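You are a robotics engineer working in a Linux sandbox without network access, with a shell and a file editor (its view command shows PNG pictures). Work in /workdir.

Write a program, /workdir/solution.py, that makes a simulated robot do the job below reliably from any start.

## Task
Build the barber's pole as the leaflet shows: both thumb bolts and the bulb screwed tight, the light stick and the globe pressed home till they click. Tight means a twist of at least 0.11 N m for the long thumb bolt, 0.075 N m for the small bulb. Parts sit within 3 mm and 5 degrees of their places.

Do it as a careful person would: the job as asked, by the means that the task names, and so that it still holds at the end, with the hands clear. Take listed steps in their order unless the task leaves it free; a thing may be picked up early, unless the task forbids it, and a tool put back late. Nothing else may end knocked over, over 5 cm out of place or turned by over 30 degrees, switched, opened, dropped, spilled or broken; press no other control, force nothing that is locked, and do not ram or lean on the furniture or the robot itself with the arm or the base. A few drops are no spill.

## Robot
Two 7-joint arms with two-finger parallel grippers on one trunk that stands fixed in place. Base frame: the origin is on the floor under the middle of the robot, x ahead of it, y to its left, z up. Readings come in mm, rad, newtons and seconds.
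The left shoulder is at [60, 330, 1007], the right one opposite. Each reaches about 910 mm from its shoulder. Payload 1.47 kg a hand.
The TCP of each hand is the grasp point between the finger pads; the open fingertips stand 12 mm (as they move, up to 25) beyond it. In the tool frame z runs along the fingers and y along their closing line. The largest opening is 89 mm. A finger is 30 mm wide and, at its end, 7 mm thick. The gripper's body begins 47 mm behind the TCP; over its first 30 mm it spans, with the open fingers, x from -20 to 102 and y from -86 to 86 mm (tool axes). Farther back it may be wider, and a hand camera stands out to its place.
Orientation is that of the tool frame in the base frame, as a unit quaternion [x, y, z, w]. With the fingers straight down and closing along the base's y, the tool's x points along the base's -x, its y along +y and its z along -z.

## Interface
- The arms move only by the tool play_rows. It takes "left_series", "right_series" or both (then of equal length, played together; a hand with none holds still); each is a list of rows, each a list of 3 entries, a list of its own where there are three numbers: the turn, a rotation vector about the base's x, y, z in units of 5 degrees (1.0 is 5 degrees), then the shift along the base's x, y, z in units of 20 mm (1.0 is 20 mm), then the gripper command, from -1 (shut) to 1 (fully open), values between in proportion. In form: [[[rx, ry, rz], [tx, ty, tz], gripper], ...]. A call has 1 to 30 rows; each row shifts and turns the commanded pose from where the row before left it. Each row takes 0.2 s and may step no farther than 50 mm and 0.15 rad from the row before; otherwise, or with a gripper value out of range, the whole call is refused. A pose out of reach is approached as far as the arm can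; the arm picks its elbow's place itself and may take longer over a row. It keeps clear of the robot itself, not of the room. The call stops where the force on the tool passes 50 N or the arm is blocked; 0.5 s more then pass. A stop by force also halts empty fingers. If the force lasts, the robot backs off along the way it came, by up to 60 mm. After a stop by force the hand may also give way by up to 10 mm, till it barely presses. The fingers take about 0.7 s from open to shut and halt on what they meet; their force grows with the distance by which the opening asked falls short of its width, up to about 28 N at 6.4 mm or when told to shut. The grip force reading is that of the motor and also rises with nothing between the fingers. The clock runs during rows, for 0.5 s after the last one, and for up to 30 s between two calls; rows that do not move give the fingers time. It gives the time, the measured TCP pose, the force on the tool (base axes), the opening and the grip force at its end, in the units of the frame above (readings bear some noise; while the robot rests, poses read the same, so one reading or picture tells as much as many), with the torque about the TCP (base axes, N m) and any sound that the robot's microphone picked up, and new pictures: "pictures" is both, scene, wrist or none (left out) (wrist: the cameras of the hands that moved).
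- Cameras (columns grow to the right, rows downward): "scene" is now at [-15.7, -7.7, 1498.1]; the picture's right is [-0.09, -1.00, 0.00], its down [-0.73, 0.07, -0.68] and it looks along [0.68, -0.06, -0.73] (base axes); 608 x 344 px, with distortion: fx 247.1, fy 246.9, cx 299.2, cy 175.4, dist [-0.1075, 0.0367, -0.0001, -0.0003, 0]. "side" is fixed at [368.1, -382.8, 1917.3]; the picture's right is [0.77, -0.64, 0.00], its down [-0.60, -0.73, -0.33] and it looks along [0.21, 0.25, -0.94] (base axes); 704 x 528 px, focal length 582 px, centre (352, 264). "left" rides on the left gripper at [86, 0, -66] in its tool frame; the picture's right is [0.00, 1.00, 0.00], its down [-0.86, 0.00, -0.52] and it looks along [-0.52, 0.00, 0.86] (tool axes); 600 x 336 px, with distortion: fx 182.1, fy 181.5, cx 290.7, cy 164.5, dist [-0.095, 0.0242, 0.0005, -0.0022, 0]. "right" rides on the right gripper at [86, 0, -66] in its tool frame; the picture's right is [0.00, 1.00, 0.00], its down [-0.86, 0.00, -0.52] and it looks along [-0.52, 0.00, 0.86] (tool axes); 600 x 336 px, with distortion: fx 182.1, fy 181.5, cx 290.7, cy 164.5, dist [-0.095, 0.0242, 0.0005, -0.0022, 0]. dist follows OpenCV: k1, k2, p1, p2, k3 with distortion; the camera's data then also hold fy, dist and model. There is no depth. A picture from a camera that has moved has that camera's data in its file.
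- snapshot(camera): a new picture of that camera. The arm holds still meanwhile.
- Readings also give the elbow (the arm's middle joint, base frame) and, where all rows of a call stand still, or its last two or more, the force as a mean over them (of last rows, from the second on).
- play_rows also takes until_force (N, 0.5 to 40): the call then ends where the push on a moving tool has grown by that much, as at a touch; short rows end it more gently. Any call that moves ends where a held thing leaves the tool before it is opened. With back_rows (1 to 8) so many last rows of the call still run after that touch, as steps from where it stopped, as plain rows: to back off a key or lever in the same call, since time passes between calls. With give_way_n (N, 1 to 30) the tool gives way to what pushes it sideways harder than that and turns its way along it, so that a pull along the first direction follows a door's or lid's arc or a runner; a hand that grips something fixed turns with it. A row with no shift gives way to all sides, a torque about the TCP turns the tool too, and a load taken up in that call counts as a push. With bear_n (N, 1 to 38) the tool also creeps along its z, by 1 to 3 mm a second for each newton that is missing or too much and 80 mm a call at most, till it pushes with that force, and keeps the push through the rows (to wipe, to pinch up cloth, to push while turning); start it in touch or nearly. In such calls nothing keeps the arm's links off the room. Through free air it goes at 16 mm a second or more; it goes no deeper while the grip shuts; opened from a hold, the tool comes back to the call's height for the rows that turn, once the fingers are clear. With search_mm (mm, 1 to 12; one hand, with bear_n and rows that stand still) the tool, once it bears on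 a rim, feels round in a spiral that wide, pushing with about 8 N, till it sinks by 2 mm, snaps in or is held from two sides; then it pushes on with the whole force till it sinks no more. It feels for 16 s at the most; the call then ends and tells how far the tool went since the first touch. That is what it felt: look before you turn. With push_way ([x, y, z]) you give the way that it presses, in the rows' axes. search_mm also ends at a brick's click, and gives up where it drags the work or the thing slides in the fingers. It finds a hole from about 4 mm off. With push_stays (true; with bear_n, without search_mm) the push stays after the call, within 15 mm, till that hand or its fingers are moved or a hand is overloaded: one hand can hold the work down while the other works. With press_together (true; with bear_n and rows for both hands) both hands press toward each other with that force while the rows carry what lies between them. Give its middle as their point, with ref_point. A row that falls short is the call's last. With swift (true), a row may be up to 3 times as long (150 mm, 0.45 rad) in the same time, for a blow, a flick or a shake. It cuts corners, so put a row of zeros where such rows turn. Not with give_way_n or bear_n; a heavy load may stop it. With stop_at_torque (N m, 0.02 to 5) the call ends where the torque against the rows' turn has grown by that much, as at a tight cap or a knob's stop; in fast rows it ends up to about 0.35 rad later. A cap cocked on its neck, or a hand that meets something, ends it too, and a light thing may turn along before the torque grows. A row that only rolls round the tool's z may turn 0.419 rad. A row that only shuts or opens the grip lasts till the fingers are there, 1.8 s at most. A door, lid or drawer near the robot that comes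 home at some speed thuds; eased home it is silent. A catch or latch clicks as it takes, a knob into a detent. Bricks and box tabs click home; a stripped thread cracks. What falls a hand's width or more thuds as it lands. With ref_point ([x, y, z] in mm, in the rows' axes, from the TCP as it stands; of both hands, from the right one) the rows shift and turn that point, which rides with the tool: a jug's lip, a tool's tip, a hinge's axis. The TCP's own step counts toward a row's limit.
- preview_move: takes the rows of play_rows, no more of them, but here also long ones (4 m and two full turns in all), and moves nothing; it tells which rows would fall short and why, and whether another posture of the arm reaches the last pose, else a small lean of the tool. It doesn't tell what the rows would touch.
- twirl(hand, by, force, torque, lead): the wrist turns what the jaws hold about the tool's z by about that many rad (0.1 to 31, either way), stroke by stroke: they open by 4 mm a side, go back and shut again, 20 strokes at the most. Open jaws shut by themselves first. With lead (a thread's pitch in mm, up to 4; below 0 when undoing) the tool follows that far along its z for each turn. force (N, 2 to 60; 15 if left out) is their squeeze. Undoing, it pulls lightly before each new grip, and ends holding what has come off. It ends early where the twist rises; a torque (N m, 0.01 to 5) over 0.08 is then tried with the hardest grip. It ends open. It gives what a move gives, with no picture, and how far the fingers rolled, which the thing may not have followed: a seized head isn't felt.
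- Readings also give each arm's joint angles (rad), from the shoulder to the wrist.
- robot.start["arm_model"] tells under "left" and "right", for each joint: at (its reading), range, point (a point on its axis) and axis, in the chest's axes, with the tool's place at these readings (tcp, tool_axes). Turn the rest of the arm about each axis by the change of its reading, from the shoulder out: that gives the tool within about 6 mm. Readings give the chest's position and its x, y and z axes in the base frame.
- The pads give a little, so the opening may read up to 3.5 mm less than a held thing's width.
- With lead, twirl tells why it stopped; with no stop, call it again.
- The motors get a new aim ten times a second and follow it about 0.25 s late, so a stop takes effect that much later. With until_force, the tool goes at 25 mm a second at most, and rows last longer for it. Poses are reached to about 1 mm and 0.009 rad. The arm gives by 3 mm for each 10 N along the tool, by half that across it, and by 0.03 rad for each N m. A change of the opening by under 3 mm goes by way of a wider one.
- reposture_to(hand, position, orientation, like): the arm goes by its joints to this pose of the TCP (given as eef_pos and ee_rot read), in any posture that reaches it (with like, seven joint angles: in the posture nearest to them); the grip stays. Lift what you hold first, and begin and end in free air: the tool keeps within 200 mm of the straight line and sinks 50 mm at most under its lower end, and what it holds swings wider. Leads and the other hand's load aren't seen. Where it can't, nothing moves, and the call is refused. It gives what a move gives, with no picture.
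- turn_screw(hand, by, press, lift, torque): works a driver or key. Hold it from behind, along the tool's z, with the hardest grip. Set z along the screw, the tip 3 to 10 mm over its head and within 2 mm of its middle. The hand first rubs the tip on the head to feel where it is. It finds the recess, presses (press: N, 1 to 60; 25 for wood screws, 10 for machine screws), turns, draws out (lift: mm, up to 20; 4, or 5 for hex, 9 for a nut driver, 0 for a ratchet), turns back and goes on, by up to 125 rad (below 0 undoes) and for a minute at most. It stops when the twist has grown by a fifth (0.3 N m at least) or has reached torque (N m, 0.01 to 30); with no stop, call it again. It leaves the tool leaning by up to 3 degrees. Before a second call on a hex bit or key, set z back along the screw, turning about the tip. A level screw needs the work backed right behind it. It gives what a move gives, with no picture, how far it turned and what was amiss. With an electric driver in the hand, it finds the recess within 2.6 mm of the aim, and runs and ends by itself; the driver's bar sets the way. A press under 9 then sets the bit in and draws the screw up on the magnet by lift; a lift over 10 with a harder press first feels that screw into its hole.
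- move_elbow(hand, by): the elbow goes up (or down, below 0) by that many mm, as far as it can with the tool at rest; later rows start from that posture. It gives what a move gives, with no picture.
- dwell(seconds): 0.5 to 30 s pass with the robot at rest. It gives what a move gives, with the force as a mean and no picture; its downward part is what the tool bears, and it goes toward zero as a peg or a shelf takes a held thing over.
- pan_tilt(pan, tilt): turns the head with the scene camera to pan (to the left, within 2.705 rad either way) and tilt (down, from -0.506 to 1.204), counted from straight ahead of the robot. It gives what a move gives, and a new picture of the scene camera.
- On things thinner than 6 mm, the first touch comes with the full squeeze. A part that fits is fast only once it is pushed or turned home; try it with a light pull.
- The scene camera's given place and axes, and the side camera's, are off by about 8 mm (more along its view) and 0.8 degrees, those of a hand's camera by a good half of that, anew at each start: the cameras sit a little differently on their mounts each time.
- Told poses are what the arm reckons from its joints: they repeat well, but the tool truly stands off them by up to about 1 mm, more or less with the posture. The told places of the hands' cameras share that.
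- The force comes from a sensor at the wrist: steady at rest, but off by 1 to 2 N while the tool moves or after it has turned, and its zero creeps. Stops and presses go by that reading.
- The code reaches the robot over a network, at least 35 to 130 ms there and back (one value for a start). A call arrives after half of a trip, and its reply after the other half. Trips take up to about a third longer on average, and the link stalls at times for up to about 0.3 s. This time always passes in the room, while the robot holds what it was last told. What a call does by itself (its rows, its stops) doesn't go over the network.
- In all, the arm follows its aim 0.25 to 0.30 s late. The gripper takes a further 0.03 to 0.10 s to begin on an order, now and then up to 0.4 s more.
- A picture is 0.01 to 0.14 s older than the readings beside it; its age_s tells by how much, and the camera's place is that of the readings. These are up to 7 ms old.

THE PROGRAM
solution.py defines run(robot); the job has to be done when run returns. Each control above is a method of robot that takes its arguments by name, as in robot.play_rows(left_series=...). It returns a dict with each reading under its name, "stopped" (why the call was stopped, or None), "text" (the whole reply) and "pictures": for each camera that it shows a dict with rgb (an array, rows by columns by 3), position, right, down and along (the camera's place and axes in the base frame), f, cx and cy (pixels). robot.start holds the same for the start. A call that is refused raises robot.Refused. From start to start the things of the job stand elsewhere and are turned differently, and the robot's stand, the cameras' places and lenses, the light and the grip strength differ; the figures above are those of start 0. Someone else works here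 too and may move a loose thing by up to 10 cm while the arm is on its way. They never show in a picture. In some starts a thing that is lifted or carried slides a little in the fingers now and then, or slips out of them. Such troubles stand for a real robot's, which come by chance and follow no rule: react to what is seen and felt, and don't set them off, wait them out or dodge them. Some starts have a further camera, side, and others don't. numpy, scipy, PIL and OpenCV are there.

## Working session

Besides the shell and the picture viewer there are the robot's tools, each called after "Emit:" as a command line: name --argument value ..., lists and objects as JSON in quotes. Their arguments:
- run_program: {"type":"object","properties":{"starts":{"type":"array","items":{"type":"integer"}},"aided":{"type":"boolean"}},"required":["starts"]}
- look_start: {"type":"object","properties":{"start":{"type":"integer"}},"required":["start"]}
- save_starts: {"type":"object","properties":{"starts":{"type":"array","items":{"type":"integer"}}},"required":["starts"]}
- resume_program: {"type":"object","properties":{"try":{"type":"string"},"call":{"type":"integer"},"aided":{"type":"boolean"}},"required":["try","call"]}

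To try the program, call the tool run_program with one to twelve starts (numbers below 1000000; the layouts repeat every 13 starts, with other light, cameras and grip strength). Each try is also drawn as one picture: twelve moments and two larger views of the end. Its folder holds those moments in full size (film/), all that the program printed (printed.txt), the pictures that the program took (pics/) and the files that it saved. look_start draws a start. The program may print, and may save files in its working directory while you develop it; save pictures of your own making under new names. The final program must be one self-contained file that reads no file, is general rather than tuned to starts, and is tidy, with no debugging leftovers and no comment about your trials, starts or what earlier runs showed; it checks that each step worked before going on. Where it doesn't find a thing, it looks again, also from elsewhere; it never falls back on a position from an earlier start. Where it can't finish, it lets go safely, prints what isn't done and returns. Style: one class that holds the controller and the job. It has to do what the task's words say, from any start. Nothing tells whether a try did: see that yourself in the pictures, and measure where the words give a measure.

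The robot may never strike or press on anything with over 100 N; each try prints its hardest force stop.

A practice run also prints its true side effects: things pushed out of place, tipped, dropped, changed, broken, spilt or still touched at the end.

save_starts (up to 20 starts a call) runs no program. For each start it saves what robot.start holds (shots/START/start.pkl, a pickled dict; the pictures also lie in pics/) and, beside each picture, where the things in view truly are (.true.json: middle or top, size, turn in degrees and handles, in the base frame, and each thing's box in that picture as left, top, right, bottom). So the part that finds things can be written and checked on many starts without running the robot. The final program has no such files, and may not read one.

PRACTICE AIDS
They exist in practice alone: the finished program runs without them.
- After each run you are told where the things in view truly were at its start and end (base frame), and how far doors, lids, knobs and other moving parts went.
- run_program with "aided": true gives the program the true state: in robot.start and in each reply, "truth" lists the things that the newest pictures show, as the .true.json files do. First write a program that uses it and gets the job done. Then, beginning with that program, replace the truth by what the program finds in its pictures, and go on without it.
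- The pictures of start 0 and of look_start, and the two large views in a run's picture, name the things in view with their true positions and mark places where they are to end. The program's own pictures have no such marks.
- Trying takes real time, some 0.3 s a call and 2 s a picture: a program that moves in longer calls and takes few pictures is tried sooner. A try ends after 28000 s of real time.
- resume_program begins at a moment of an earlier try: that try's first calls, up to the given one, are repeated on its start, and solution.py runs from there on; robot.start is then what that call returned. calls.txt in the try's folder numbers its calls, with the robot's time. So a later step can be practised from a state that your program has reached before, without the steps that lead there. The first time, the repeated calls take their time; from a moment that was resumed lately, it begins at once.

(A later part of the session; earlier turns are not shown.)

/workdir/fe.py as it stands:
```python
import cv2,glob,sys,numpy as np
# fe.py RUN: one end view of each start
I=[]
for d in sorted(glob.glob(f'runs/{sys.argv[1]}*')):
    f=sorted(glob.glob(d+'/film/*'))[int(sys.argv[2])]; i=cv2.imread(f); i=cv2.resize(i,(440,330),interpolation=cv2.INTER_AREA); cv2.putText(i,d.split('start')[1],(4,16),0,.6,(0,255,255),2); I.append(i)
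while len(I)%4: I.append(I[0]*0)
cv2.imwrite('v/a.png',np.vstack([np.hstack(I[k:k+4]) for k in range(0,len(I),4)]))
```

Emit:
run_program --starts '[214,215,216,217,218,219,220,221]' --aided false

```text
start 214: the program ran to its end; ended at 1428 s after 797 calls; force stops 0; side effects: none; picture: runs/049_start214/film.png
truly, at the start (base frame, mm): drive ring middle [774.0, 307.0, 750.0], turned 105.0 degrees; striped drum middle [701.0, 81.0, 799.0], turned 168.0 degrees; top bush middle [575.0, 63.0, 748.0], turned 32.0 degrees; clear tube middle [561.0, 271.0, 815.0], turned 28.0 degrees; brass collar middle [700.0, 178.0, 749.0], turned 108.0 degrees; hollow pillar middle [648.0, -397.0, 820.0], turned -90.0 degrees; hollow pillar middle [647.0, -449.0, 820.0], turned -90.0 degrees; pole crown middle [548.0, -129.0, 759.0], turned 169.0 degrees; name plate middle [582.0, -313.0, 766.0], turned -90.0 degrees; light stick middle [583.0, -449.0, 813.0], turned -90.0 degrees; long thumb bolt middle [648.0, -293.0, 835.0], turned -90.0 degrees; long thumb bolt middle [648.0, -345.0, 835.0], turned -90.0 degrees; small bulb middle [843.0, -141.0, 761.0], turned 27.0 degrees; white globe middle [791.0, -342.0, 772.0], turned 35.0 degrees; pole base middle [700.0, -90.0, 769.0], turned -90.0 degrees; pop screen middle [660.0, 446.0, 824.0], turned -90.0 degrees
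truly, at the end (base frame, mm): drive ring middle [700.0, -90.0, 793.0], turned 54.0 degrees; striped drum middle [700.0, -90.0, 847.0], turned 158.0 degrees; top bush middle [700.0, -91.0, 908.0], turned 11.0 degrees; clear tube middle [699.0, -91.0, 851.0], turned 7.0 degrees; brass collar middle [699.0, -91.0, 785.0], turned 90.0 degrees; hollow pillar middle [699.0, -135.0, 855.0], turned -48.0 degrees; hollow pillar middle [700.0, -45.0, 855.0], turned -79.0 degrees; pole crown middle [699.0, -91.0, 939.0], turned 89.0 degrees; name plate middle [655.0, -90.0, 793.0], turned -91.0 degrees; light stick middle [700.0, -91.0, 847.0], turned -60.0 degrees; long thumb bolt middle [699.0, -136.0, 865.0], turned -87.0 degrees; long thumb bolt middle [700.0, -46.0, 865.0], turned -91.0 degrees; small bulb middle [699.0, -91.0, 966.0], turned 17.0 degrees; white globe middle [699.0, -91.0, 976.0], turned 74.0 degrees; pop screen middle [660.0, 446.0, 824.0], turned -90.0 degrees; pole parts stand middle [615.0, -371.0, 774.0], turned -90.0 degrees

start 215: the program ran to its end; ended at 1456 s after 816 calls; force stops 0; side effects: none; picture: runs/049_start215/film.png
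truly, at the start (base frame, mm): drive ring middle [712.0, 343.0, 750.0], turned -139.0 degrees; striped drum middle [550.0, 287.0, 799.0], turned 178.0 degrees; top bush middle [850.0, 250.0, 748.0], turned 152.0 degrees; clear tube middle [590.0, 110.0, 815.0], turned 81.0 degrees; brass collar middle [643.0, 264.0, 749.0], turned 6.0 degrees; hollow pillar middle [713.0, -331.0, 820.0], turned -87.0 degrees; hollow pillar middle [716.0, -383.0, 820.0], turned -87.0 degrees; pole crown middle [750.0, 111.0, 759.0], turned 21.0 degrees; name plate middle [643.0, -250.0, 766.0], turned -87.0 degrees; light stick middle [652.0, -386.0, 813.0], turned -87.0 degrees; long thumb bolt middle [708.0, -227.0, 835.0], turned -87.0 degrees; long thumb bolt middle [710.0, -279.0, 835.0], turned -87.0 degrees; small bulb middle [556.0, -191.0, 761.0], turned 93.0 degrees; white globe middle [873.0, -316.0, 772.0], turned 46.0 degrees; pole parts stand middle [679.0, -306.0, 774.0], turned -87.0 degrees; pomade tin lid middle [132.0, -550.0, 1127.0], turned 180.0 degrees
truly, at the end (base frame, mm): drive ring middle [699.0, -40.0, 793.0], turned -129.0 degrees; striped drum middle [699.0, -39.0, 847.0], turned 147.0 degrees; top bush middle [700.0, -40.0, 908.0], turned 132.0 degrees; clear tube middle [700.0, -40.0, 851.0], turned 71.0 degrees; brass collar middle [699.0, -40.0, 785.0], turned -16.0 degrees; hollow pillar middle [699.0, -85.0, 855.0], turned -40.0 degrees; hollow pillar middle [701.0, 5.0, 855.0], turned -81.0 degrees; pole crown middle [700.0, -40.0, 939.0], turned 89.0 degrees; name plate middle [655.0, -39.0, 793.0], turned -91.0 degrees; light stick middle [700.0, -40.0, 847.0], turned -61.0 degrees; long thumb bolt middle [699.0, -85.0, 865.0], turned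 -104.0 degrees; long thumb bolt middle [700.0, 5.0, 865.0], turned -90.0 degrees; small bulb middle [700.0, -40.0, 966.0], turned 34.0 degrees; white globe middle [700.0, -40.0, 976.0], turned 75.0 degrees; pop screen middle [660.0, 496.0, 824.0], turned -90.0 degrees; pole parts stand middle [679.0, -306.0, 774.0], turned -87.0 degrees
the ring slipped from the fingers
the ring slipped from the fingers
the bulb is not where it was

start 216: the program ran to its end; ended at 1216 s after 658 calls; force stops 0; side effects: none; picture: runs/049_start216/film.png
truly, at the start (base frame, mm): drive ring middle [579.0, -52.0, 750.0], turned 124.0 degrees; striped drum middle [671.0, 75.0, 799.0], turned -165.0 degrees; top bush middle [632.0, 313.0, 748.0], turned 13.0 degrees; clear tube middle [789.0, 328.0, 815.0], turned 11.0 degrees; brass collar middle [621.0, 223.0, 749.0], turned -20.0 degrees; hollow pillar middle [691.0, -316.0, 820.0], turned -90.0 degrees; hollow pillar middle [691.0, -368.0, 820.0], turned -90.0 degrees; pole crown middle [576.0, 84.0, 759.0], turned -85.0 degrees; name plate middle [625.0, -232.0, 766.0], turned -90.0 degrees; light stick middle [627.0, -368.0, 813.0], turned -90.0 degrees; long thumb bolt middle [691.0, -212.0, 835.0], turned -90.0 degrees; long thumb bolt middle [691.0, -264.0, 835.0], turned -90.0 degrees; small bulb middle [807.0, -365.0, 761.0], turned -154.0 degrees; white globe middle [548.0, -191.0, 772.0], turned 63.0 degrees; pole parts stand middle [658.0, -290.0, 774.0], turned -90.0 degrees; pole base middle [700.0, -90.0, 769.0], turned -90.0 degrees
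truly, at the end (base frame, mm): drive ring middle [699.0, -90.0, 793.0], turned 113.0 degrees; striped drum middle [699.0, -91.0, 847.0], turned -176.0 degrees; top bush middle [699.0, -91.0, 908.0], turned -15.0 degrees; clear tube middle [699.0, -91.0, 851.0], turned -19.0 degrees; brass collar middle [698.0, -91.0, 785.0], turned -43.0 degrees; hollow pillar middle [697.0, -135.0, 855.0], turned -51.0 degrees; hollow pillar middle [700.0, -46.0, 855.0], turned -91.0 degrees; pole crown middle [699.0, -91.0, 939.0], turned -92.0 degrees; name plate middle [654.0, -89.0, 793.0], turned -92.0 degrees; light stick middle [699.0, -90.0, 847.0], turned -71.0 degrees; long thumb bolt middle [698.0, -135.0, 865.0], turned -112.0 degrees; long thumb bolt middle [700.0, -45.0, 865.0], turned -102.0 degrees; small bulb middle [699.0, -91.0, 966.0], turned -135.0 degrees; white globe middle [699.0, -91.0, 976.0], turned 83.0 degrees; pop screen middle [660.0, 446.0, 824.0], turned -90.0 degrees; square post middle [690.0, 504.0, 819.0], turned -90.0 degrees
the globe is not where it was

start 217: the program ran to its end; ended at 1292 s after 736 calls; force stops 0; side effects: none; picture: runs/049_start217/film.png
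truly, at the start (base frame, mm): drive ring middle [593.0, 316.0, 750.0], turned -179.0 degrees; striped drum middle [567.0, 177.0, 799.0], turned 166.0 degrees; top bush middle [578.0, 90.0, 748.0], turned 152.0 degrees; clear tube middle [540.0, 248.0, 815.0], turned -116.0 degrees; brass collar middle [694.0, 442.0, 749.0], turned 21.0 degrees; hollow pillar middle [737.0, -226.0, 820.0], turned -86.0 degrees; hollow pillar middle [741.0, -278.0, 820.0], turned -86.0 degrees; pole crown middle [717.0, 204.0, 759.0], turned -67.0 degrees; name plate middle [665.0, -147.0, 766.0], turned -86.0 degrees; light stick middle [677.0, -283.0, 813.0], turned -86.0 degrees; long thumb bolt middle [730.0, -123.0, 835.0], turned -86.0 degrees; long thumb bolt middle [734.0, -174.0, 835.0], turned -86.0 degrees; small bulb middle [876.0, -269.0, 761.0], turned 171.0 degrees; white globe middle [723.0, -442.0, 772.0], turned -6.0 degrees; pole parts stand middle [703.0, -203.0, 774.0], turned -86.0 degrees; pole base middle [700.0, 10.0, 769.0], turned -90.0 degrees
truly, at the end (base frame, mm): drive ring middle [701.0, 10.0, 793.0], turned -120.0 degrees; striped drum middle [701.0, 10.0, 847.0], turned -175.0 degrees; top bush middle [700.0, 10.0, 908.0], turned 104.0 degrees; clear tube middle [700.0, 9.0, 851.0], turned -137.0 degrees; brass collar middle [701.0, 9.0, 785.0], turned -42.0 degrees; hollow pillar middle [700.0, -35.0, 855.0], turned -41.0 degrees; hollow pillar middle [700.0, 55.0, 855.0], turned -90.0 degrees; pole crown middle [700.0, 10.0, 939.0], turned -90.0 degrees; name plate middle [654.0, 10.0, 793.0], turned -90.0 degrees; light stick middle [700.0, 10.0, 847.0], turned -60.0 degrees; long thumb bolt middle [700.0, -35.0, 865.0], turned -92.0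 degrees; long thumb bolt middle [700.0, 55.0, 865.0], turned -83.0 degrees; small bulb middle [700.0, 10.0, 966.0], turned -163.0 degrees; white globe middle [700.0, 10.0, 976.0], turned 45.0 degrees; pop screen middle [660.0, 546.0, 824.0], turned -90.0 degrees; pole parts stand middle [703.0, -203.0, 774.0], turned -86.0 degrees
the bush is not where it was
the collar slipped from the fingers

start 218: the program ran to its end; ended at 1058 s after 588 calls; force stops 0; side effects: none; picture: runs/049_start218/film.png
truly, at the start (base frame, mm): drive ring middle [586.0, 307.0, 750.0], turned 97.0 degrees; striped drum middle [719.0, 345.0, 799.0], turned -14.0 degrees; top bush middle [817.0, -1.0, 748.0], turned 34.0 degrees; clear tube middle [590.0, 396.0, 815.0], turned 109.0 degrees; brass collar middle [588.0, 189.0, 749.0], turned 75.0 degrees; hollow pillar middle [749.0, -257.0, 820.0], turned -119.0 degrees; hollow pillar middle [724.0, -302.0, 820.0], turned -119.0 degrees; pole crown middle [726.0, 153.0, 759.0], turned 164.0 degrees; name plate middle [731.0, -152.0, 766.0], turned -119.0 degrees; light stick middle [667.0, -272.0, 813.0], turned -119.0 degrees; long thumb bolt middle [799.0, -166.0, 835.0], turned -119.0 degrees; long thumb bolt middle [774.0, -211.0, 835.0], turned -119.0 degrees; small bulb middle [607.0, -436.0, 761.0], turned 21.0 degrees; white globe middle [589.0, -332.0, 772.0], turned -179.0 degrees; pomade tin middle [132.0, -500.0, 1119.0], turned 180.0 degrees; pomade tin lid middle [132.0, -500.0, 1127.0], turned 180.0 degrees
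truly, at the end (base frame, mm): drive ring middle [700.0, 9.0, 793.0], turned 56.0 degrees; striped drum middle [701.0, 9.0, 847.0], turned -44.0 degrees; top bush middle [701.0, 9.0, 908.0], turned 24.0 degrees; clear tube middle [700.0, 9.0, 851.0], turned 71.0 degrees; brass collar middle [700.0, 9.0, 785.0], turned 52.0 degrees; hollow pillar middle [700.0, -36.0, 855.0], turned -43.0 degrees; hollow pillar middle [700.0, 55.0, 855.0], turned -121.0 degrees; pole crown middle [700.0, 10.0, 939.0], turned 89.0 degrees; name plate middle [656.0, 10.0, 793.0], turned -90.0 degrees; light stick middle [700.0, 10.0, 847.0], turned -90.0 degrees; long thumb bolt middle [700.0, -35.0, 865.0], turned -142.0 degrees; long thumb bolt middle [701.0, 55.0, 865.0], turned -80.0 degrees; small bulb middle [700.0, 10.0, 966.0], turned 61.0 degrees; white globe middle [700.0, 10.0, 976.0], turned -139.0 degrees; pop screen middle [660.0, 546.0, 824.0], turned -90.0 degrees; pomade tin middle [132.0, -500.0, 1119.0], turned 180.0 degrees

start 219: the program ran to its end; ended at 1050 s after 585 calls; force stops 0; side effects: none; picture: runs/049_start219/film.png
truly, at the start (base frame, mm): drive ring middle [707.0, 243.0, 750.0], turned -150.0 degrees; striped drum middle [786.0, 238.0, 799.0], turned 126.0 degrees; top bush middle [625.0, 321.0, 748.0], turned -47.0 degrees; clear tube middle [678.0, 455.0, 815.0], turned -68.0 degrees; brass collar middle [540.0, 334.0, 749.0], turned 120.0 degrees; hollow pillar middle [607.0, -293.0, 820.0], turned -111.0 degrees; hollow pillar middle [589.0, -342.0, 820.0], turned -111.0 degrees; pole crown middle [591.0, 161.0, 759.0], turned 119.0 degrees; name plate middle [575.0, -191.0, 766.0], turned -111.0 degrees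; light stick middle [529.0, -319.0, 813.0], turned -111.0 degrees; long thumb bolt middle [644.0, -196.0, 835.0], turned -111.0 degrees; long thumb bolt middle [626.0, -245.0, 835.0], turned -111.0 degrees; small bulb middle [853.0, -228.0, 761.0], turned -49.0 degrees; white globe middle [549.0, -60.0, 772.0], turned -154.0 degrees; pomade tin middle [132.0, -500.0, 1119.0], turned 180.0 degrees
truly, at the end (base frame, mm): drive ring middle [700.0, 10.0, 793.0], turned -161.0 degrees; striped drum middle [700.0, 10.0, 847.0], turned 105.0 degrees; top bush middle [700.0, 10.0, 908.0], turned -76.0 degrees; clear tube middle [701.0, 10.0, 851.0], turned -148.0 degrees; brass collar middle [701.0, 10.0, 785.0], turned 112.0 degrees; hollow pillar middle [700.0, -35.0, 855.0], turned -40.0 degrees; hollow pillar middle [701.0, 55.0, 855.0], turned -110.0 degrees; pole crown middle [700.0, 10.0, 939.0], turned 89.0 degrees; name plate middle [655.0, 11.0, 793.0], turned -91.0 degrees; light stick middle [700.0, 10.0, 847.0], turned -80.0 degrees; long thumb bolt middle [700.0, -35.0, 865.0], turned -111.0 degrees; long thumb bolt middle [701.0, 55.0, 865.0], turned -91.0 degrees; small bulb middle [700.0, 10.0, 966.0], turned -18.0 degrees; white globe middle [700.0, 10.0, 976.0], turned -144.0 degrees; pole parts stand middle [586.0, -257.0, 774.0], turned -111.0 degrees; pop screen middle [660.0, 546.0, 824.0], turned -90.0 degrees

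start 220: the program ran to its end; ended at 1026 s after 569 calls; force stops 0; side effects: none; picture: runs/049_start220/film.png
truly, at the start (base frame, mm): drive ring middle [616.0, 284.0, 750.0], turned -88.0 degrees; striped drum middle [539.0, 42.0, 799.0], turned 72.0 degrees; top bush middle [634.0, 219.0, 748.0], turned -159.0 degrees; clear tube middle [821.0, 310.0, 815.0], turned -84.0 degrees; brass collar middle [572.0, 118.0, 749.0], turned -75.0 degrees; hollow pillar middle [710.0, -333.0, 820.0], turned -115.0 degrees; hollow pillar middle [688.0, -380.0, 820.0], turned -115.0 degrees; pole crown middle [727.0, 113.0, 759.0], turned 131.0 degrees; name plate middle [685.0, -229.0, 766.0], turned -115.0 degrees; light stick middle [630.0, -353.0, 813.0], turned -115.0 degrees; long thumb bolt middle [754.0, -239.0, 835.0], turned -115.0 degrees; long thumb bolt middle [732.0, -286.0, 835.0], turned -115.0 degrees; small bulb middle [580.0, -68.0, 761.0], turned 43.0 degrees; white globe middle [545.0, -232.0, 772.0], turned 153.0 degrees; pole base middle [700.0, -40.0, 769.0], turned -90.0 degrees; pole parts stand middle [691.0, -296.0, 774.0], turned -115.0 degrees
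truly, at the end (base frame, mm): drive ring middle [700.0, -40.0, 793.0], turned -109.0 degrees; striped drum middle [700.0, -40.0, 847.0], turned 71.0 degrees; top bush middle [700.0, -40.0, 908.0], turned -179.0 degrees; clear tube middle [700.0, -41.0, 851.0], turned -115.0 degrees; brass collar middle [700.0, -41.0, 785.0], turned -88.0 degrees; hollow pillar middle [699.0, -85.0, 855.0], turned -51.0 degrees; hollow pillar middle [700.0, 5.0, 855.0], turned -110.0 degrees; pole crown middle [699.0, -40.0, 939.0], turned 89.0 degrees; name plate middle [655.0, -39.0, 793.0], turned -91.0 degrees; light stick middle [700.0, -40.0, 847.0], turned -90.0 degrees; long thumb bolt middle [699.0, -85.0, 865.0], turned -119.0 degrees; long thumb bolt middle [700.0, 5.0, 865.0], turned -99.0 degrees; small bulb middle [699.0, -40.0, 966.0], turned 33.0 degrees; white globe middle [699.0, -40.0, 976.0], turned -177.0 degrees; pop screen middle [660.0, 496.0, 824.0], turned -90.0 degrees; pole parts stand middle [691.0, -296.0, 774.0], turned -115.0 degrees

start 221: the program ran to its end; ended at 1221 s after 677 calls; force stops 0; side effects: none; picture: runs/049_start221/film.png
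truly, at the start (base frame, mm): drive ring middle [808.0, 62.0, 750.0], turned -63.0 degrees; striped drum middle [782.0, 294.0, 799.0], turned 36.0 degrees; top bush middle [585.0, 224.0, 748.0], turned 89.0 degrees; clear tube middle [571.0, 105.0, 815.0], turned 90.0 degrees; brass collar middle [579.0, 309.0, 749.0], turned 114.0 degrees; hollow pillar middle [715.0, -344.0, 820.0], turned -77.0 degrees; hollow pillar middle [727.0, -395.0, 820.0], turned -77.0 degrees; pole crown middle [573.0, -36.0, 759.0], turned -82.0 degrees; name plate middle [631.0, -278.0, 766.0], turned -77.0 degrees; light stick middle [664.0, -410.0, 813.0], turned -77.0 degrees; long thumb bolt middle [691.0, -243.0, 835.0], turned -77.0 degrees; long thumb bolt middle [703.0, -294.0, 835.0], turned -77.0 degrees; small bulb middle [589.0, -164.0, 761.0], turned -116.0 degrees; white globe middle [743.0, -527.0, 772.0], turned 67.0 degrees; pole base middle [700.0, -90.0, 769.0], turned -90.0 degrees; pole parts stand middle [677.0, -327.0, 774.0], turned -77.0 degrees
truly, at the end (base frame, mm): drive ring middle [700.0, -89.0, 793.0], turned -94.0 degrees; striped drum middle [700.0, -89.0, 847.0], turned 5.0 degrees; top bush middle [700.0, -89.0, 908.0], turned 64.0 degrees; clear tube middle [700.0, -89.0, 851.0], turned 83.0 degrees; brass collar middle [699.0, -88.0, 785.0], turned 84.0 degrees; hollow pillar middle [698.0, -135.0, 855.0], turned 69.0 degrees; hollow pillar middle [700.0, -44.0, 855.0], turned -81.0 degrees; pole crown middle [699.0, -89.0, 939.0], turned -91.0 degrees; name plate middle [655.0, -88.0, 793.0], turned -91.0 degrees; light stick middle [700.0, -89.0, 847.0], turned -52.0 degrees; long thumb bolt middle [699.0, -134.0, 865.0], turned -61.0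 degrees; long thumb bolt middle [701.0, -44.0, 865.0], turned -95.0 degrees; small bulb middle [699.0, -89.0, 966.0], turned -116.0 degrees; white globe middle [699.0, -89.0, 976.0], turned 125.0 degrees; pop screen middle [660.0, 446.0, 824.0], turned -90.0 degrees; square post middle [690.0, 504.0, 819.0], turned -90.0 degrees
the bush is not where it was
```

```bash
cd /workdir && python fe.py 049 -1; cmp solution.py final_049.py && echo same
```

```text
same
```

View /workdir/v/a.png

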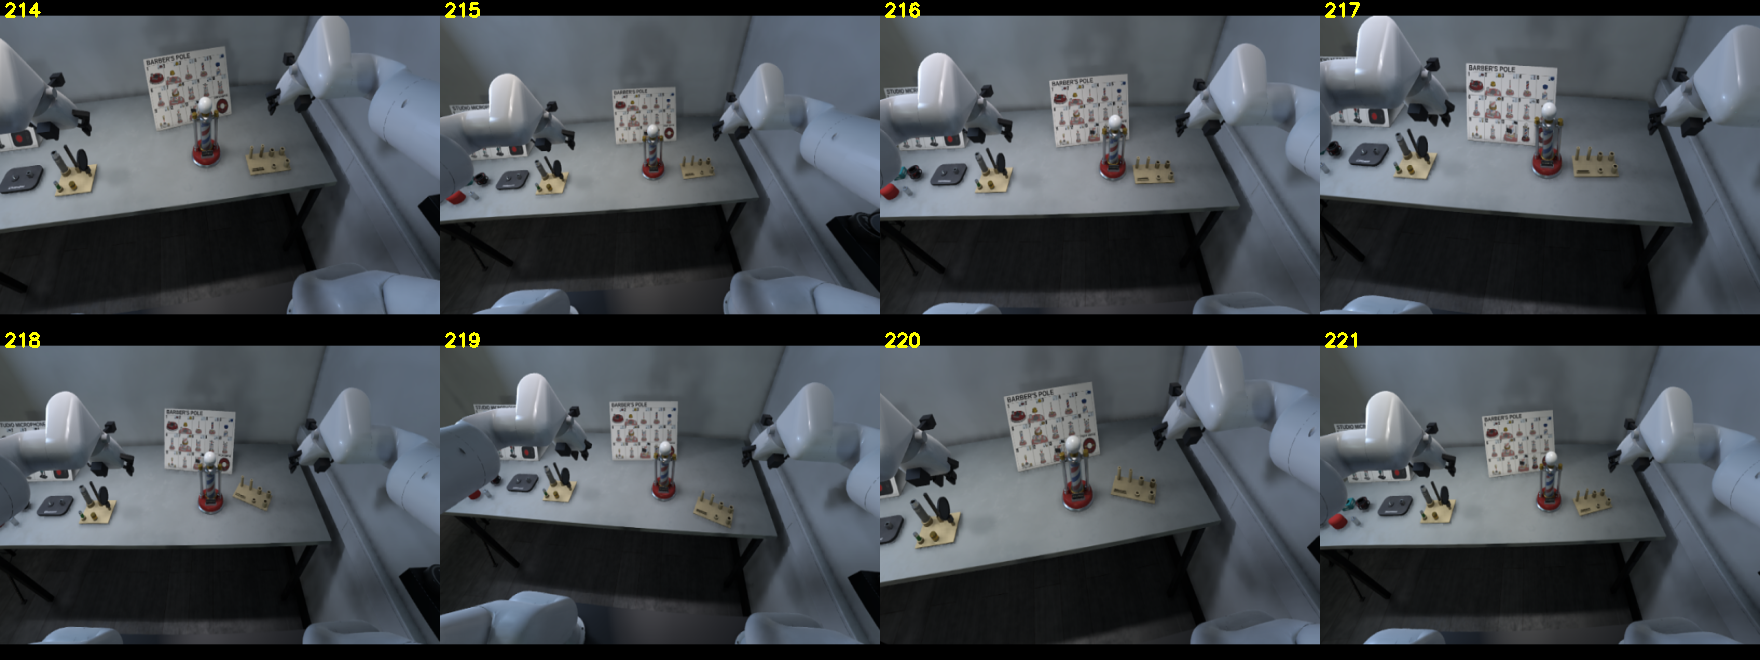

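Emit:
run_program --starts '[222,223,224,226,227,228,229,238]' --aided false

```text
start 222: the program ran to its end; ended at 1054 s after 578 calls; force stops 0; side effects: paste was pushed out of place; paste was pushed out of place; picture: runs/050_start222/film.png
truly, at the start (base frame, mm): drive ring middle [660.0, 352.0, 750.0], turned 75.0 degrees; striped drum middle [915.0, 311.0, 799.0], turned -173.0 degrees; top bush middle [579.0, 66.0, 748.0], turned 120.0 degrees; clear tube middle [740.0, 280.0, 815.0], turned 66.0 degrees; brass collar middle [557.0, 202.0, 749.0], turned 122.0 degrees; hollow pillar middle [721.0, -392.0, 820.0], turned -106.0 degrees; hollow pillar middle [706.0, -442.0, 820.0], turned -106.0 degrees; pole crown middle [693.0, 168.0, 759.0], turned 161.0 degrees; name plate middle [681.0, -293.0, 766.0], turned -106.0 degrees; light stick middle [645.0, -424.0, 813.0], turned -106.0 degrees; long thumb bolt middle [750.0, -293.0, 835.0], turned -106.0 degrees; long thumb bolt middle [735.0, -342.0, 835.0], turned -106.0 degrees; small bulb middle [620.0, -183.0, 761.0], turned -99.0 degrees; white globe middle [750.0, -179.0, 772.0], turned -9.0 degrees; pole parts stand middle [696.0, -358.0, 774.0], turned -106.0 degrees; pole base middle [700.0, -40.0, 769.0], turned -90.0 degrees
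truly, at the end (base frame, mm): drive ring middle [700.0, -40.0, 793.0], turned 25.0 degrees; striped drum middle [701.0, -40.0, 847.0], turned 174.0 degrees; top bush middle [700.0, -40.0, 908.0], turned 118.0 degrees; clear tube middle [700.0, -41.0, 851.0], turned 34.0 degrees; brass collar middle [700.0, -40.0, 785.0], turned 100.0 degrees; hollow pillar middle [699.0, -86.0, 855.0], turned -50.0 degrees; hollow pillar middle [700.0, 5.0, 855.0], turned -100.0 degrees; pole crown middle [700.0, -40.0, 939.0], turned 89.0 degrees; name plate middle [655.0, -40.0, 793.0], turned -92.0 degrees; long thumb bolt middle [699.0, -86.0, 865.0], turned -96.0 degrees; long thumb bolt middle [701.0, 4.0, 865.0], turned -72.0 degrees; small bulb middle [700.0, -40.0, 966.0], turned -89.0 degrees; white globe middle [700.0, -40.0, 976.0], turned 9.0 degrees; pop screen middle [660.0, 496.0, 824.0], turned -90.0 degrees; pole parts stand middle [696.0, -359.0, 774.0], turned -106.0 degrees; square post middle [690.0, 554.0, 819.0], turned -90.0 degrees

start 223: the program ran to its end; ended at 1011 s after 579 calls; force stops 0; side effects: none; picture: runs/050_start223/film.png
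truly, at the start (base frame, mm): drive ring middle [608.0, 335.0, 750.0], turned 22.0 degrees; striped drum middle [700.0, 300.0, 799.0], turned -157.0 degrees; top bush middle [547.0, 141.0, 748.0], turned 40.0 degrees; clear tube middle [698.0, 407.0, 815.0], turned 150.0 degrees; brass collar middle [542.0, 233.0, 749.0], turned -74.0 degrees; hollow pillar middle [714.0, -310.0, 820.0], turned -96.0 degrees; hollow pillar middle [709.0, -362.0, 820.0], turned -96.0 degrees; pole crown middle [706.0, 158.0, 759.0], turned -157.0 degrees; name plate middle [657.0, -220.0, 766.0], turned -96.0 degrees; light stick middle [646.0, -356.0, 813.0], turned -96.0 degrees; long thumb bolt middle [724.0, -207.0, 835.0], turned -96.0 degrees; long thumb bolt middle [719.0, -259.0, 835.0], turned -96.0 degrees; small bulb middle [847.0, -191.0, 761.0], turned -31.0 degrees; white globe middle [561.0, -149.0, 772.0], turned 134.0 degrees; pomade tin middle [132.0, -500.0, 1119.0], turned 180.0 degrees; pomade tin lid middle [132.0, -500.0, 1127.0], turned 180.0 degrees
truly, at the end (base frame, mm): drive ring middle [701.0, 10.0, 793.0], turned 1.0 degrees; striped drum middle [701.0, 10.0, 847.0], turned 173.0 degrees; top bush middle [701.0, 9.0, 908.0], turned 30.0 degrees; clear tube middle [701.0, 9.0, 851.0], turned 106.0 degrees; brass collar middle [701.0, 8.0, 785.0], turned -74.0 degrees; hollow pillar middle [700.0, -36.0, 855.0], turned -41.0 degrees; hollow pillar middle [700.0, 54.0, 855.0], turned -90.0 degrees; pole crown middle [701.0, 9.0, 939.0], turned -90.0 degrees; name plate middle [655.0, 9.0, 793.0], turned -90.0 degrees; light stick middle [701.0, 9.0, 847.0], turned -61.0 degrees; long thumb bolt middle [701.0, -36.0, 865.0], turned -90.0 degrees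; long thumb bolt middle [701.0, 54.0, 865.0], turned -89.0 degrees; small bulb middle [701.0, 9.0, 966.0], turned -11.0 degrees; white globe middle [701.0, 9.0, 976.0], turned 154.0 degrees; pop screen middle [660.0, 546.0, 824.0], turned -90.0 degrees; pole parts stand middle [684.0, -281.0, 774.0], turned -96.0 degrees

start 224: the program ran to its end; ended at 1193 s after 694 calls; force stops 0; side effects: none; picture: runs/050_start224/film.png
truly, at the start (base frame, mm): drive ring middle [573.0, 279.0, 750.0], turned -13.0 degrees; striped drum middle [569.0, -5.0, 799.0], turned 164.0 degrees; top bush middle [749.0, 462.0, 748.0], turned -93.0 degrees; clear tube middle [592.0, 167.0, 815.0], turned 81.0 degrees; brass collar middle [675.0, 323.0, 749.0], turned -176.0 degrees; hollow pillar middle [734.0, -291.0, 820.0], turned -90.0 degrees; hollow pillar middle [734.0, -343.0, 820.0], turned -90.0 degrees; pole crown middle [712.0, 172.0, 759.0], turned -25.0 degrees; name plate middle [668.0, -207.0, 766.0], turned -90.0 degrees; light stick middle [670.0, -343.0, 813.0], turned -90.0 degrees; long thumb bolt middle [734.0, -187.0, 835.0], turned -90.0 degrees; long thumb bolt middle [734.0, -239.0, 835.0], turned -90.0 degrees; small bulb middle [867.0, -238.0, 761.0], turned -153.0 degrees; white globe middle [567.0, -163.0, 772.0], turned 97.0 degrees; pomade tin middle [132.0, -500.0, 1119.0], turned 180.0 degrees; pomade tin lid middle [132.0, -500.0, 1127.0], turned 180.0 degrees
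truly, at the end (base frame, mm): drive ring middle [700.0, 10.0, 793.0], turned -23.0 degrees; striped drum middle [700.0, 10.0, 847.0], turned 163.0 degrees; top bush middle [700.0, 10.0, 908.0], turned -132.0 degrees; clear tube middle [700.0, 9.0, 851.0], turned 70.0 degrees; brass collar middle [700.0, 9.0, 785.0], turned 155.0 degrees; hollow pillar middle [699.0, -35.0, 855.0], turned -41.0 degrees; hollow pillar middle [700.0, 54.0, 855.0], turned -90.0 degrees; pole crown middle [700.0, 9.0, 939.0], turned -91.0 degrees; name plate middle [655.0, 11.0, 793.0], turned -90.0 degrees; light stick middle [700.0, 10.0, 847.0], turned -60.0 degrees; long thumb bolt middle [699.0, -35.0, 865.0], turned -104.0 degrees; long thumb bolt middle [700.0, 55.0, 865.0], turned -85.0 degrees; small bulb middle [700.0, 9.0, 966.0], turned -133.0 degrees; white globe middle [700.0, 9.0, 976.0], turned 117.0 degrees; pop screen middle [660.0, 546.0, 824.0], turned -90.0 degrees; pole parts stand middle [701.0, -265.0, 774.0], turned -90.0 degrees
the bush is not where it was

start 226: the program ran to its end; ended at 1254 s after 688 calls; force stops 0; side effects: none; picture: runs/050_start226/film.png
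truly, at the start (base frame, mm): drive ring middle [649.0, -129.0, 750.0], turned -35.0 degrees; striped drum middle [538.0, 166.0, 799.0], turned -66.0 degrees; top bush middle [554.0, 321.0, 748.0], turned -30.0 degrees; clear tube middle [807.0, 436.0, 815.0], turned 110.0 degrees; brass collar middle [632.0, 332.0, 749.0], turned 94.0 degrees; hollow pillar middle [739.0, -300.0, 820.0], turned -80.0 degrees; hollow pillar middle [749.0, -351.0, 820.0], turned -80.0 degrees; pole crown middle [670.0, 188.0, 759.0], turned 147.0 degrees; name plate middle [660.0, -229.0, 766.0], turned -80.0 degrees; light stick middle [686.0, -363.0, 813.0], turned -80.0 degrees; long thumb bolt middle [721.0, -198.0, 835.0], turned -80.0 degrees; long thumb bolt middle [730.0, -249.0, 835.0], turned -80.0 degrees; small bulb middle [559.0, -34.0, 761.0], turned -8.0 degrees; white globe middle [862.0, -90.0, 772.0], turned 129.0 degrees; pomade tin middle [132.0, -500.0, 1119.0], turned 180.0 degrees; pomade tin lid middle [132.0, -500.0, 1127.0], turned 180.0 degrees
truly, at the end (base frame, mm): drive ring middle [700.0, 9.0, 793.0], turned -36.0 degrees; striped drum middle [700.0, 9.0, 847.0], turned -78.0 degrees; top bush middle [700.0, 9.0, 908.0], turned -62.0 degrees; clear tube middle [700.0, 9.0, 851.0], turned 68.0 degrees; brass collar middle [700.0, 9.0, 785.0], turned 64.0 degrees; hollow pillar middle [698.0, -37.0, 855.0], turned -42.0 degrees; hollow pillar middle [701.0, 54.0, 855.0], turned -81.0 degrees; pole crown middle [700.0, 8.0, 939.0], turned 88.0 degrees; name plate middle [655.0, 10.0, 793.0], turned -92.0 degrees; light stick middle [700.0, 8.0, 847.0], turned -52.0 degrees; long thumb bolt middle [698.0, -37.0, 865.0], turned -80.0 degrees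; long thumb bolt middle [701.0, 53.0, 865.0], turned -91.0 degrees; small bulb middle [700.0, 8.0, 966.0], turned -8.0 degrees; white globe middle [700.0, 8.0, 976.0], turned 136.0 degrees; pop screen middle [660.0, 546.0, 824.0], turned -90.0 degrees; pole parts stand middle [702.0, -280.0, 774.0], turned -80.0 degrees
the globe is not where it was

start 227: the program ran to its end; ended at 1160 s after 623 calls; force stops 0; side effects: none; picture: runs/050_start227/film.png
truly, at the start (base frame, mm): drive ring middle [774.0, 307.0, 750.0], turned 105.0 degrees; striped drum middle [701.0, 81.0, 799.0], turned 168.0 degrees; top bush middle [575.0, 63.0, 748.0], turned 32.0 degrees; clear tube middle [561.0, 271.0, 815.0], turned 28.0 degrees; brass collar middle [700.0, 178.0, 749.0], turned 108.0 degrees; hollow pillar middle [648.0, -397.0, 820.0], turned -90.0 degrees; hollow pillar middle [647.0, -449.0, 820.0], turned -90.0 degrees; pole crown middle [548.0, -129.0, 759.0], turned 169.0 degrees; name plate middle [582.0, -313.0, 766.0], turned -90.0 degrees; light stick middle [583.0, -449.0, 813.0], turned -90.0 degrees; long thumb bolt middle [648.0, -293.0, 835.0], turned -90.0 degrees; long thumb bolt middle [648.0, -345.0, 835.0], turned -90.0 degrees; small bulb middle [843.0, -141.0, 761.0], turned 27.0 degrees; white globe middle [791.0, -342.0, 772.0], turned 35.0 degrees; pop screen middle [660.0, 446.0, 824.0], turned -90.0 degrees
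truly, at the end (base frame, mm): drive ring middle [700.0, -91.0, 793.0], turned 54.0 degrees; striped drum middle [701.0, -90.0, 847.0], turned 155.0 degrees; top bush middle [700.0, -91.0, 908.0], turned 12.0 degrees; clear tube middle [700.0, -90.0, 851.0], turned 8.0 degrees; brass collar middle [700.0, -91.0, 785.0], turned 91.0 degrees; hollow pillar middle [700.0, -136.0, 855.0], turned -50.0 degrees; hollow pillar middle [700.0, -46.0, 855.0], turned -78.0 degrees; pole crown middle [700.0, -91.0, 939.0], turned 90.0 degrees; name plate middle [655.0, -90.0, 793.0], turned -91.0 degrees; light stick middle [700.0, -90.0, 847.0], turned -60.0 degrees; long thumb bolt middle [700.0, -135.0, 865.0], turned -85.0 degrees; long thumb bolt middle [700.0, -45.0, 865.0], turned -100.0 degrees; small bulb middle [700.0, -91.0, 966.0], turned 16.0 degrees; white globe middle [700.0, -91.0, 976.0], turned 75.0 degrees; pop screen middle [660.0, 446.0, 824.0], turned -90.0 degrees; pole parts stand middle [615.0, -371.0, 774.0], turned -90.0 degrees
the drum hangs badly in the fingers

start 228: the program ran to its end; ended at 1044 s after 603 calls; force stops 0; side effects: none; picture: runs/050_start228/film.png
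truly, at the start (base frame, mm): drive ring middle [712.0, 343.0, 750.0], turned -139.0 degrees; striped drum middle [550.0, 287.0, 799.0], turned 178.0 degrees; top bush middle [850.0, 250.0, 748.0], turned 152.0 degrees; clear tube middle [590.0, 110.0, 815.0], turned 81.0 degrees; brass collar middle [643.0, 264.0, 749.0], turned 6.0 degrees; hollow pillar middle [713.0, -331.0, 820.0], turned -87.0 degrees; hollow pillar middle [716.0, -383.0, 820.0], turned -87.0 degrees; pole crown middle [750.0, 111.0, 759.0], turned 21.0 degrees; name plate middle [643.0, -250.0, 766.0], turned -87.0 degrees; light stick middle [652.0, -386.0, 813.0], turned -87.0 degrees; long thumb bolt middle [708.0, -227.0, 835.0], turned -87.0 degrees; long thumb bolt middle [710.0, -279.0, 835.0], turned -87.0 degrees; small bulb middle [556.0, -191.0, 761.0], turned 93.0 degrees; white globe middle [873.0, -316.0, 772.0], turned 46.0 degrees; green battery middle [608.0, 618.0, 774.0], turned -90.0 degrees; microphone capsule middle [608.0, 556.0, 766.0], turned -90.0 degrees
truly, at the end (base frame, mm): drive ring middle [700.0, -40.0, 793.0], turned -159.0 degrees; striped drum middle [701.0, -40.0, 847.0], turned 158.0 degrees; top bush middle [701.0, -40.0, 908.0], turned 132.0 degrees; clear tube middle [701.0, -40.0, 851.0], turned 72.0 degrees; brass collar middle [701.0, -40.0, 785.0], turned -17.0 degrees; hollow pillar middle [700.0, -86.0, 855.0], turned -51.0 degrees; hollow pillar middle [701.0, 5.0, 855.0], turned -80.0 degrees; pole crown middle [700.0, -40.0, 939.0], turned 90.0 degrees; name plate middle [655.0, -39.0, 793.0], turned -91.0 degrees; light stick middle [700.0, -40.0, 847.0], turned -61.0 degrees; long thumb bolt middle [700.0, -85.0, 865.0], turned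 -112.0 degrees; long thumb bolt middle [700.0, 5.0, 865.0], turned -86.0 degrees; small bulb middle [700.0, -40.0, 966.0], turned 93.0 degrees; white globe middle [700.0, -40.0, 976.0], turned 75.0 degrees; pop screen middle [660.0, 496.0, 824.0], turned -90.0 degrees; pole parts stand middle [679.0, -307.0, 774.0], turned -87.0 degrees

start 229: the program ran to its end; ended at 1008 s after 580 calls; force stops 0; side effects: none; picture: runs/050_start229/film.png
truly, at the start (base frame, mm): drive ring middle [579.0, -52.0, 750.0], turned 124.0 degrees; striped drum middle [671.0, 75.0, 799.0], turned -165.0 degrees; top bush middle [632.0, 313.0, 748.0], turned 13.0 degrees; clear tube middle [789.0, 328.0, 815.0], turned 11.0 degrees; brass collar middle [621.0, 223.0, 749.0], turned -20.0 degrees; hollow pillar middle [691.0, -316.0, 820.0], turned -90.0 degrees; hollow pillar middle [690.0, -368.0, 820.0], turned -90.0 degrees; pole crown middle [576.0, 84.0, 759.0], turned -85.0 degrees; name plate middle [625.0, -232.0, 766.0], turned -90.0 degrees; light stick middle [626.0, -368.0, 813.0], turned -90.0 degrees; long thumb bolt middle [691.0, -212.0, 835.0], turned -90.0 degrees; long thumb bolt middle [691.0, -264.0, 835.0], turned -90.0 degrees; small bulb middle [807.0, -365.0, 761.0], turned -154.0 degrees; white globe middle [548.0, -191.0, 772.0], turned 63.0 degrees
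truly, at the end (base frame, mm): drive ring middle [700.0, -90.0, 793.0], turned 114.0 degrees; striped drum middle [701.0, -90.0, 847.0], turned -176.0 degrees; top bush middle [700.0, -90.0, 908.0], turned -17.0 degrees; clear tube middle [700.0, -90.0, 851.0], turned -19.0 degrees; brass collar middle [701.0, -89.0, 785.0], turned -42.0 degrees; hollow pillar middle [699.0, -136.0, 855.0], turned -50.0 degrees; hollow pillar middle [701.0, -45.0, 855.0], turned -90.0 degrees; pole crown middle [700.0, -90.0, 939.0], turned -90.0 degrees; name plate middle [655.0, -89.0, 793.0], turned -91.0 degrees; light stick middle [700.0, -90.0, 847.0], turned -71.0 degrees; long thumb bolt middle [700.0, -135.0, 865.0], turned -108.0 degrees; long thumb bolt middle [700.0, -45.0, 865.0], turned -95.0 degrees; small bulb middle [700.0, -90.0, 966.0], turned -135.0 degrees; white globe middle [700.0, -90.0, 976.0], turned 83.0 degrees; pop screen middle [660.0, 446.0, 824.0], turned -90.0 degrees; square post middle [690.0, 504.0, 819.0], turned -90.0 degrees

start 238: the program ran to its end; ended at 1309 s after 698 calls; force stops 0; side effects: none; picture: runs/050_start238/film.png
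truly, at the start (base frame, mm): drive ring middle [781.0, -158.0, 750.0], turned -112.0 degrees; striped drum middle [822.0, -266.0, 799.0], turned 97.0 degrees; top bush middle [732.0, -223.0, 748.0], turned 77.0 degrees; clear tube middle [636.0, -227.0, 815.0], turned -133.0 degrees; brass collar middle [728.0, -48.0, 749.0], turned -68.0 degrees; hollow pillar middle [285.0, -576.0, 820.0], turned -131.0 degrees; hollow pillar middle [251.0, -615.0, 820.0], turned -131.0 degrees; pole crown middle [727.0, -370.0, 759.0], turned -12.0 degrees; name plate middle [289.0, -469.0, 766.0], turned -131.0 degrees; light stick middle [202.0, -573.0, 813.0], turned -131.0 degrees; long thumb bolt middle [352.0, -497.0, 835.0], turned -131.0 degrees; long thumb bolt middle [318.0, -536.0, 835.0], turned -131.0 degrees; small bulb middle [402.0, -719.0, 761.0], turned -117.0 degrees; white globe middle [499.0, -309.0, 772.0], turned -90.0 degrees; pole parts stand middle [277.0, -534.0, 774.0], turned -131.0 degrees; pomade tin middle [-225.0, -412.0, 1119.0], turned 135.0 degrees
truly, at the end (base frame, mm): drive ring middle [537.0, -453.0, 793.0], turned -112.0 degrees; striped drum middle [537.0, -452.0, 847.0], turned 77.0 degrees; top bush middle [537.0, -452.0, 908.0], turned 118.0 degrees; clear tube middle [537.0, -452.0, 851.0], turned -163.0 degrees; brass collar middle [537.0, -452.0, 785.0], turned -129.0 degrees; hollow pillar middle [505.0, -485.0, 855.0], turned -94.0 degrees; hollow pillar middle [570.0, -421.0, 855.0], turned -176.0 degrees; pole crown middle [537.0, -453.0, 939.0], turned 44.0 degrees; name plate middle [506.0, -420.0, 793.0], turned 45.0 degrees; light stick middle [537.0, -453.0, 847.0], turned -164.0 degrees; long thumb bolt middle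 [505.0, -484.0, 865.0], turned -151.0 degrees; long thumb bolt middle [569.0, -421.0, 865.0], turned -117.0 degrees; small bulb middle [537.0, -453.0, 966.0], turned -87.0 degrees; white globe middle [537.0, -453.0, 976.0], turned -60.0 degrees; pole base middle [537.0, -453.0, 769.0], turned -135.0 degrees
the globe is not where it was
```

```bash
cd /workdir; ls runs/050_start222 runs/050_start222/film; ls runs/050_start222/pics | head -8; head -14 runs/050_start222/calls.txt; ls runs/050_start238/pics | tail -12; ls -d runs/04[1-4]*
```

```text
runs/050_start222:
calls.txt
film
film.png
pics
printed.txt
solution.py

runs/050_start222/film:
00_0s.png
01_34s.png
02_59s.png
03_127s.png
04_190s.png
05_268s.png
06_334s.png
07_464s.png
08_644s.png
09_840s.png
10_934s.png
11_1054s.png
000_left.json
000_left.png
000_right.json
000_right.png
000_scene.json
000_scene.png
000_side.json
000_side.png
1 1.4 s play_rows
2 5.3 s reposture_to
3 5.4 s snapshot
4 10.9 s move_elbow
5 12.7 s play_rows
6 13.7 s play_rows
7 17.4 s reposture_to
8 17.5 s snapshot
9 22.7 s reposture_to
10 22.8 s snapshot
11 24.0 s reposture_to
12 24.1 s snapshot
13 27.1 s reposture_to
14 28.1 s play_rows
724_right.json
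724_right.png
730_right.json
730_right.png
733_right.json
733_right.png
735_right.json
735_right.png
738_right.json
738_right.png
750_right.json
750_right.png
runs/041_start196
runs/043_start196
runs/044_start10
runs/044_start13
runs/044_start196
runs/044_start8
```

Emit:
save_starts --starts '[222,196]'

```text
shots/222: start.pkl, pics/000_scene.true.json, pics/000_right.true.json, pics/000_left.true.json, pics/000_side.true.json
shots/196: start.pkl, pics/000_scene.true.json, pics/000_right.true.json, pics/000_left.true.json, pics/000_side.true.json
```

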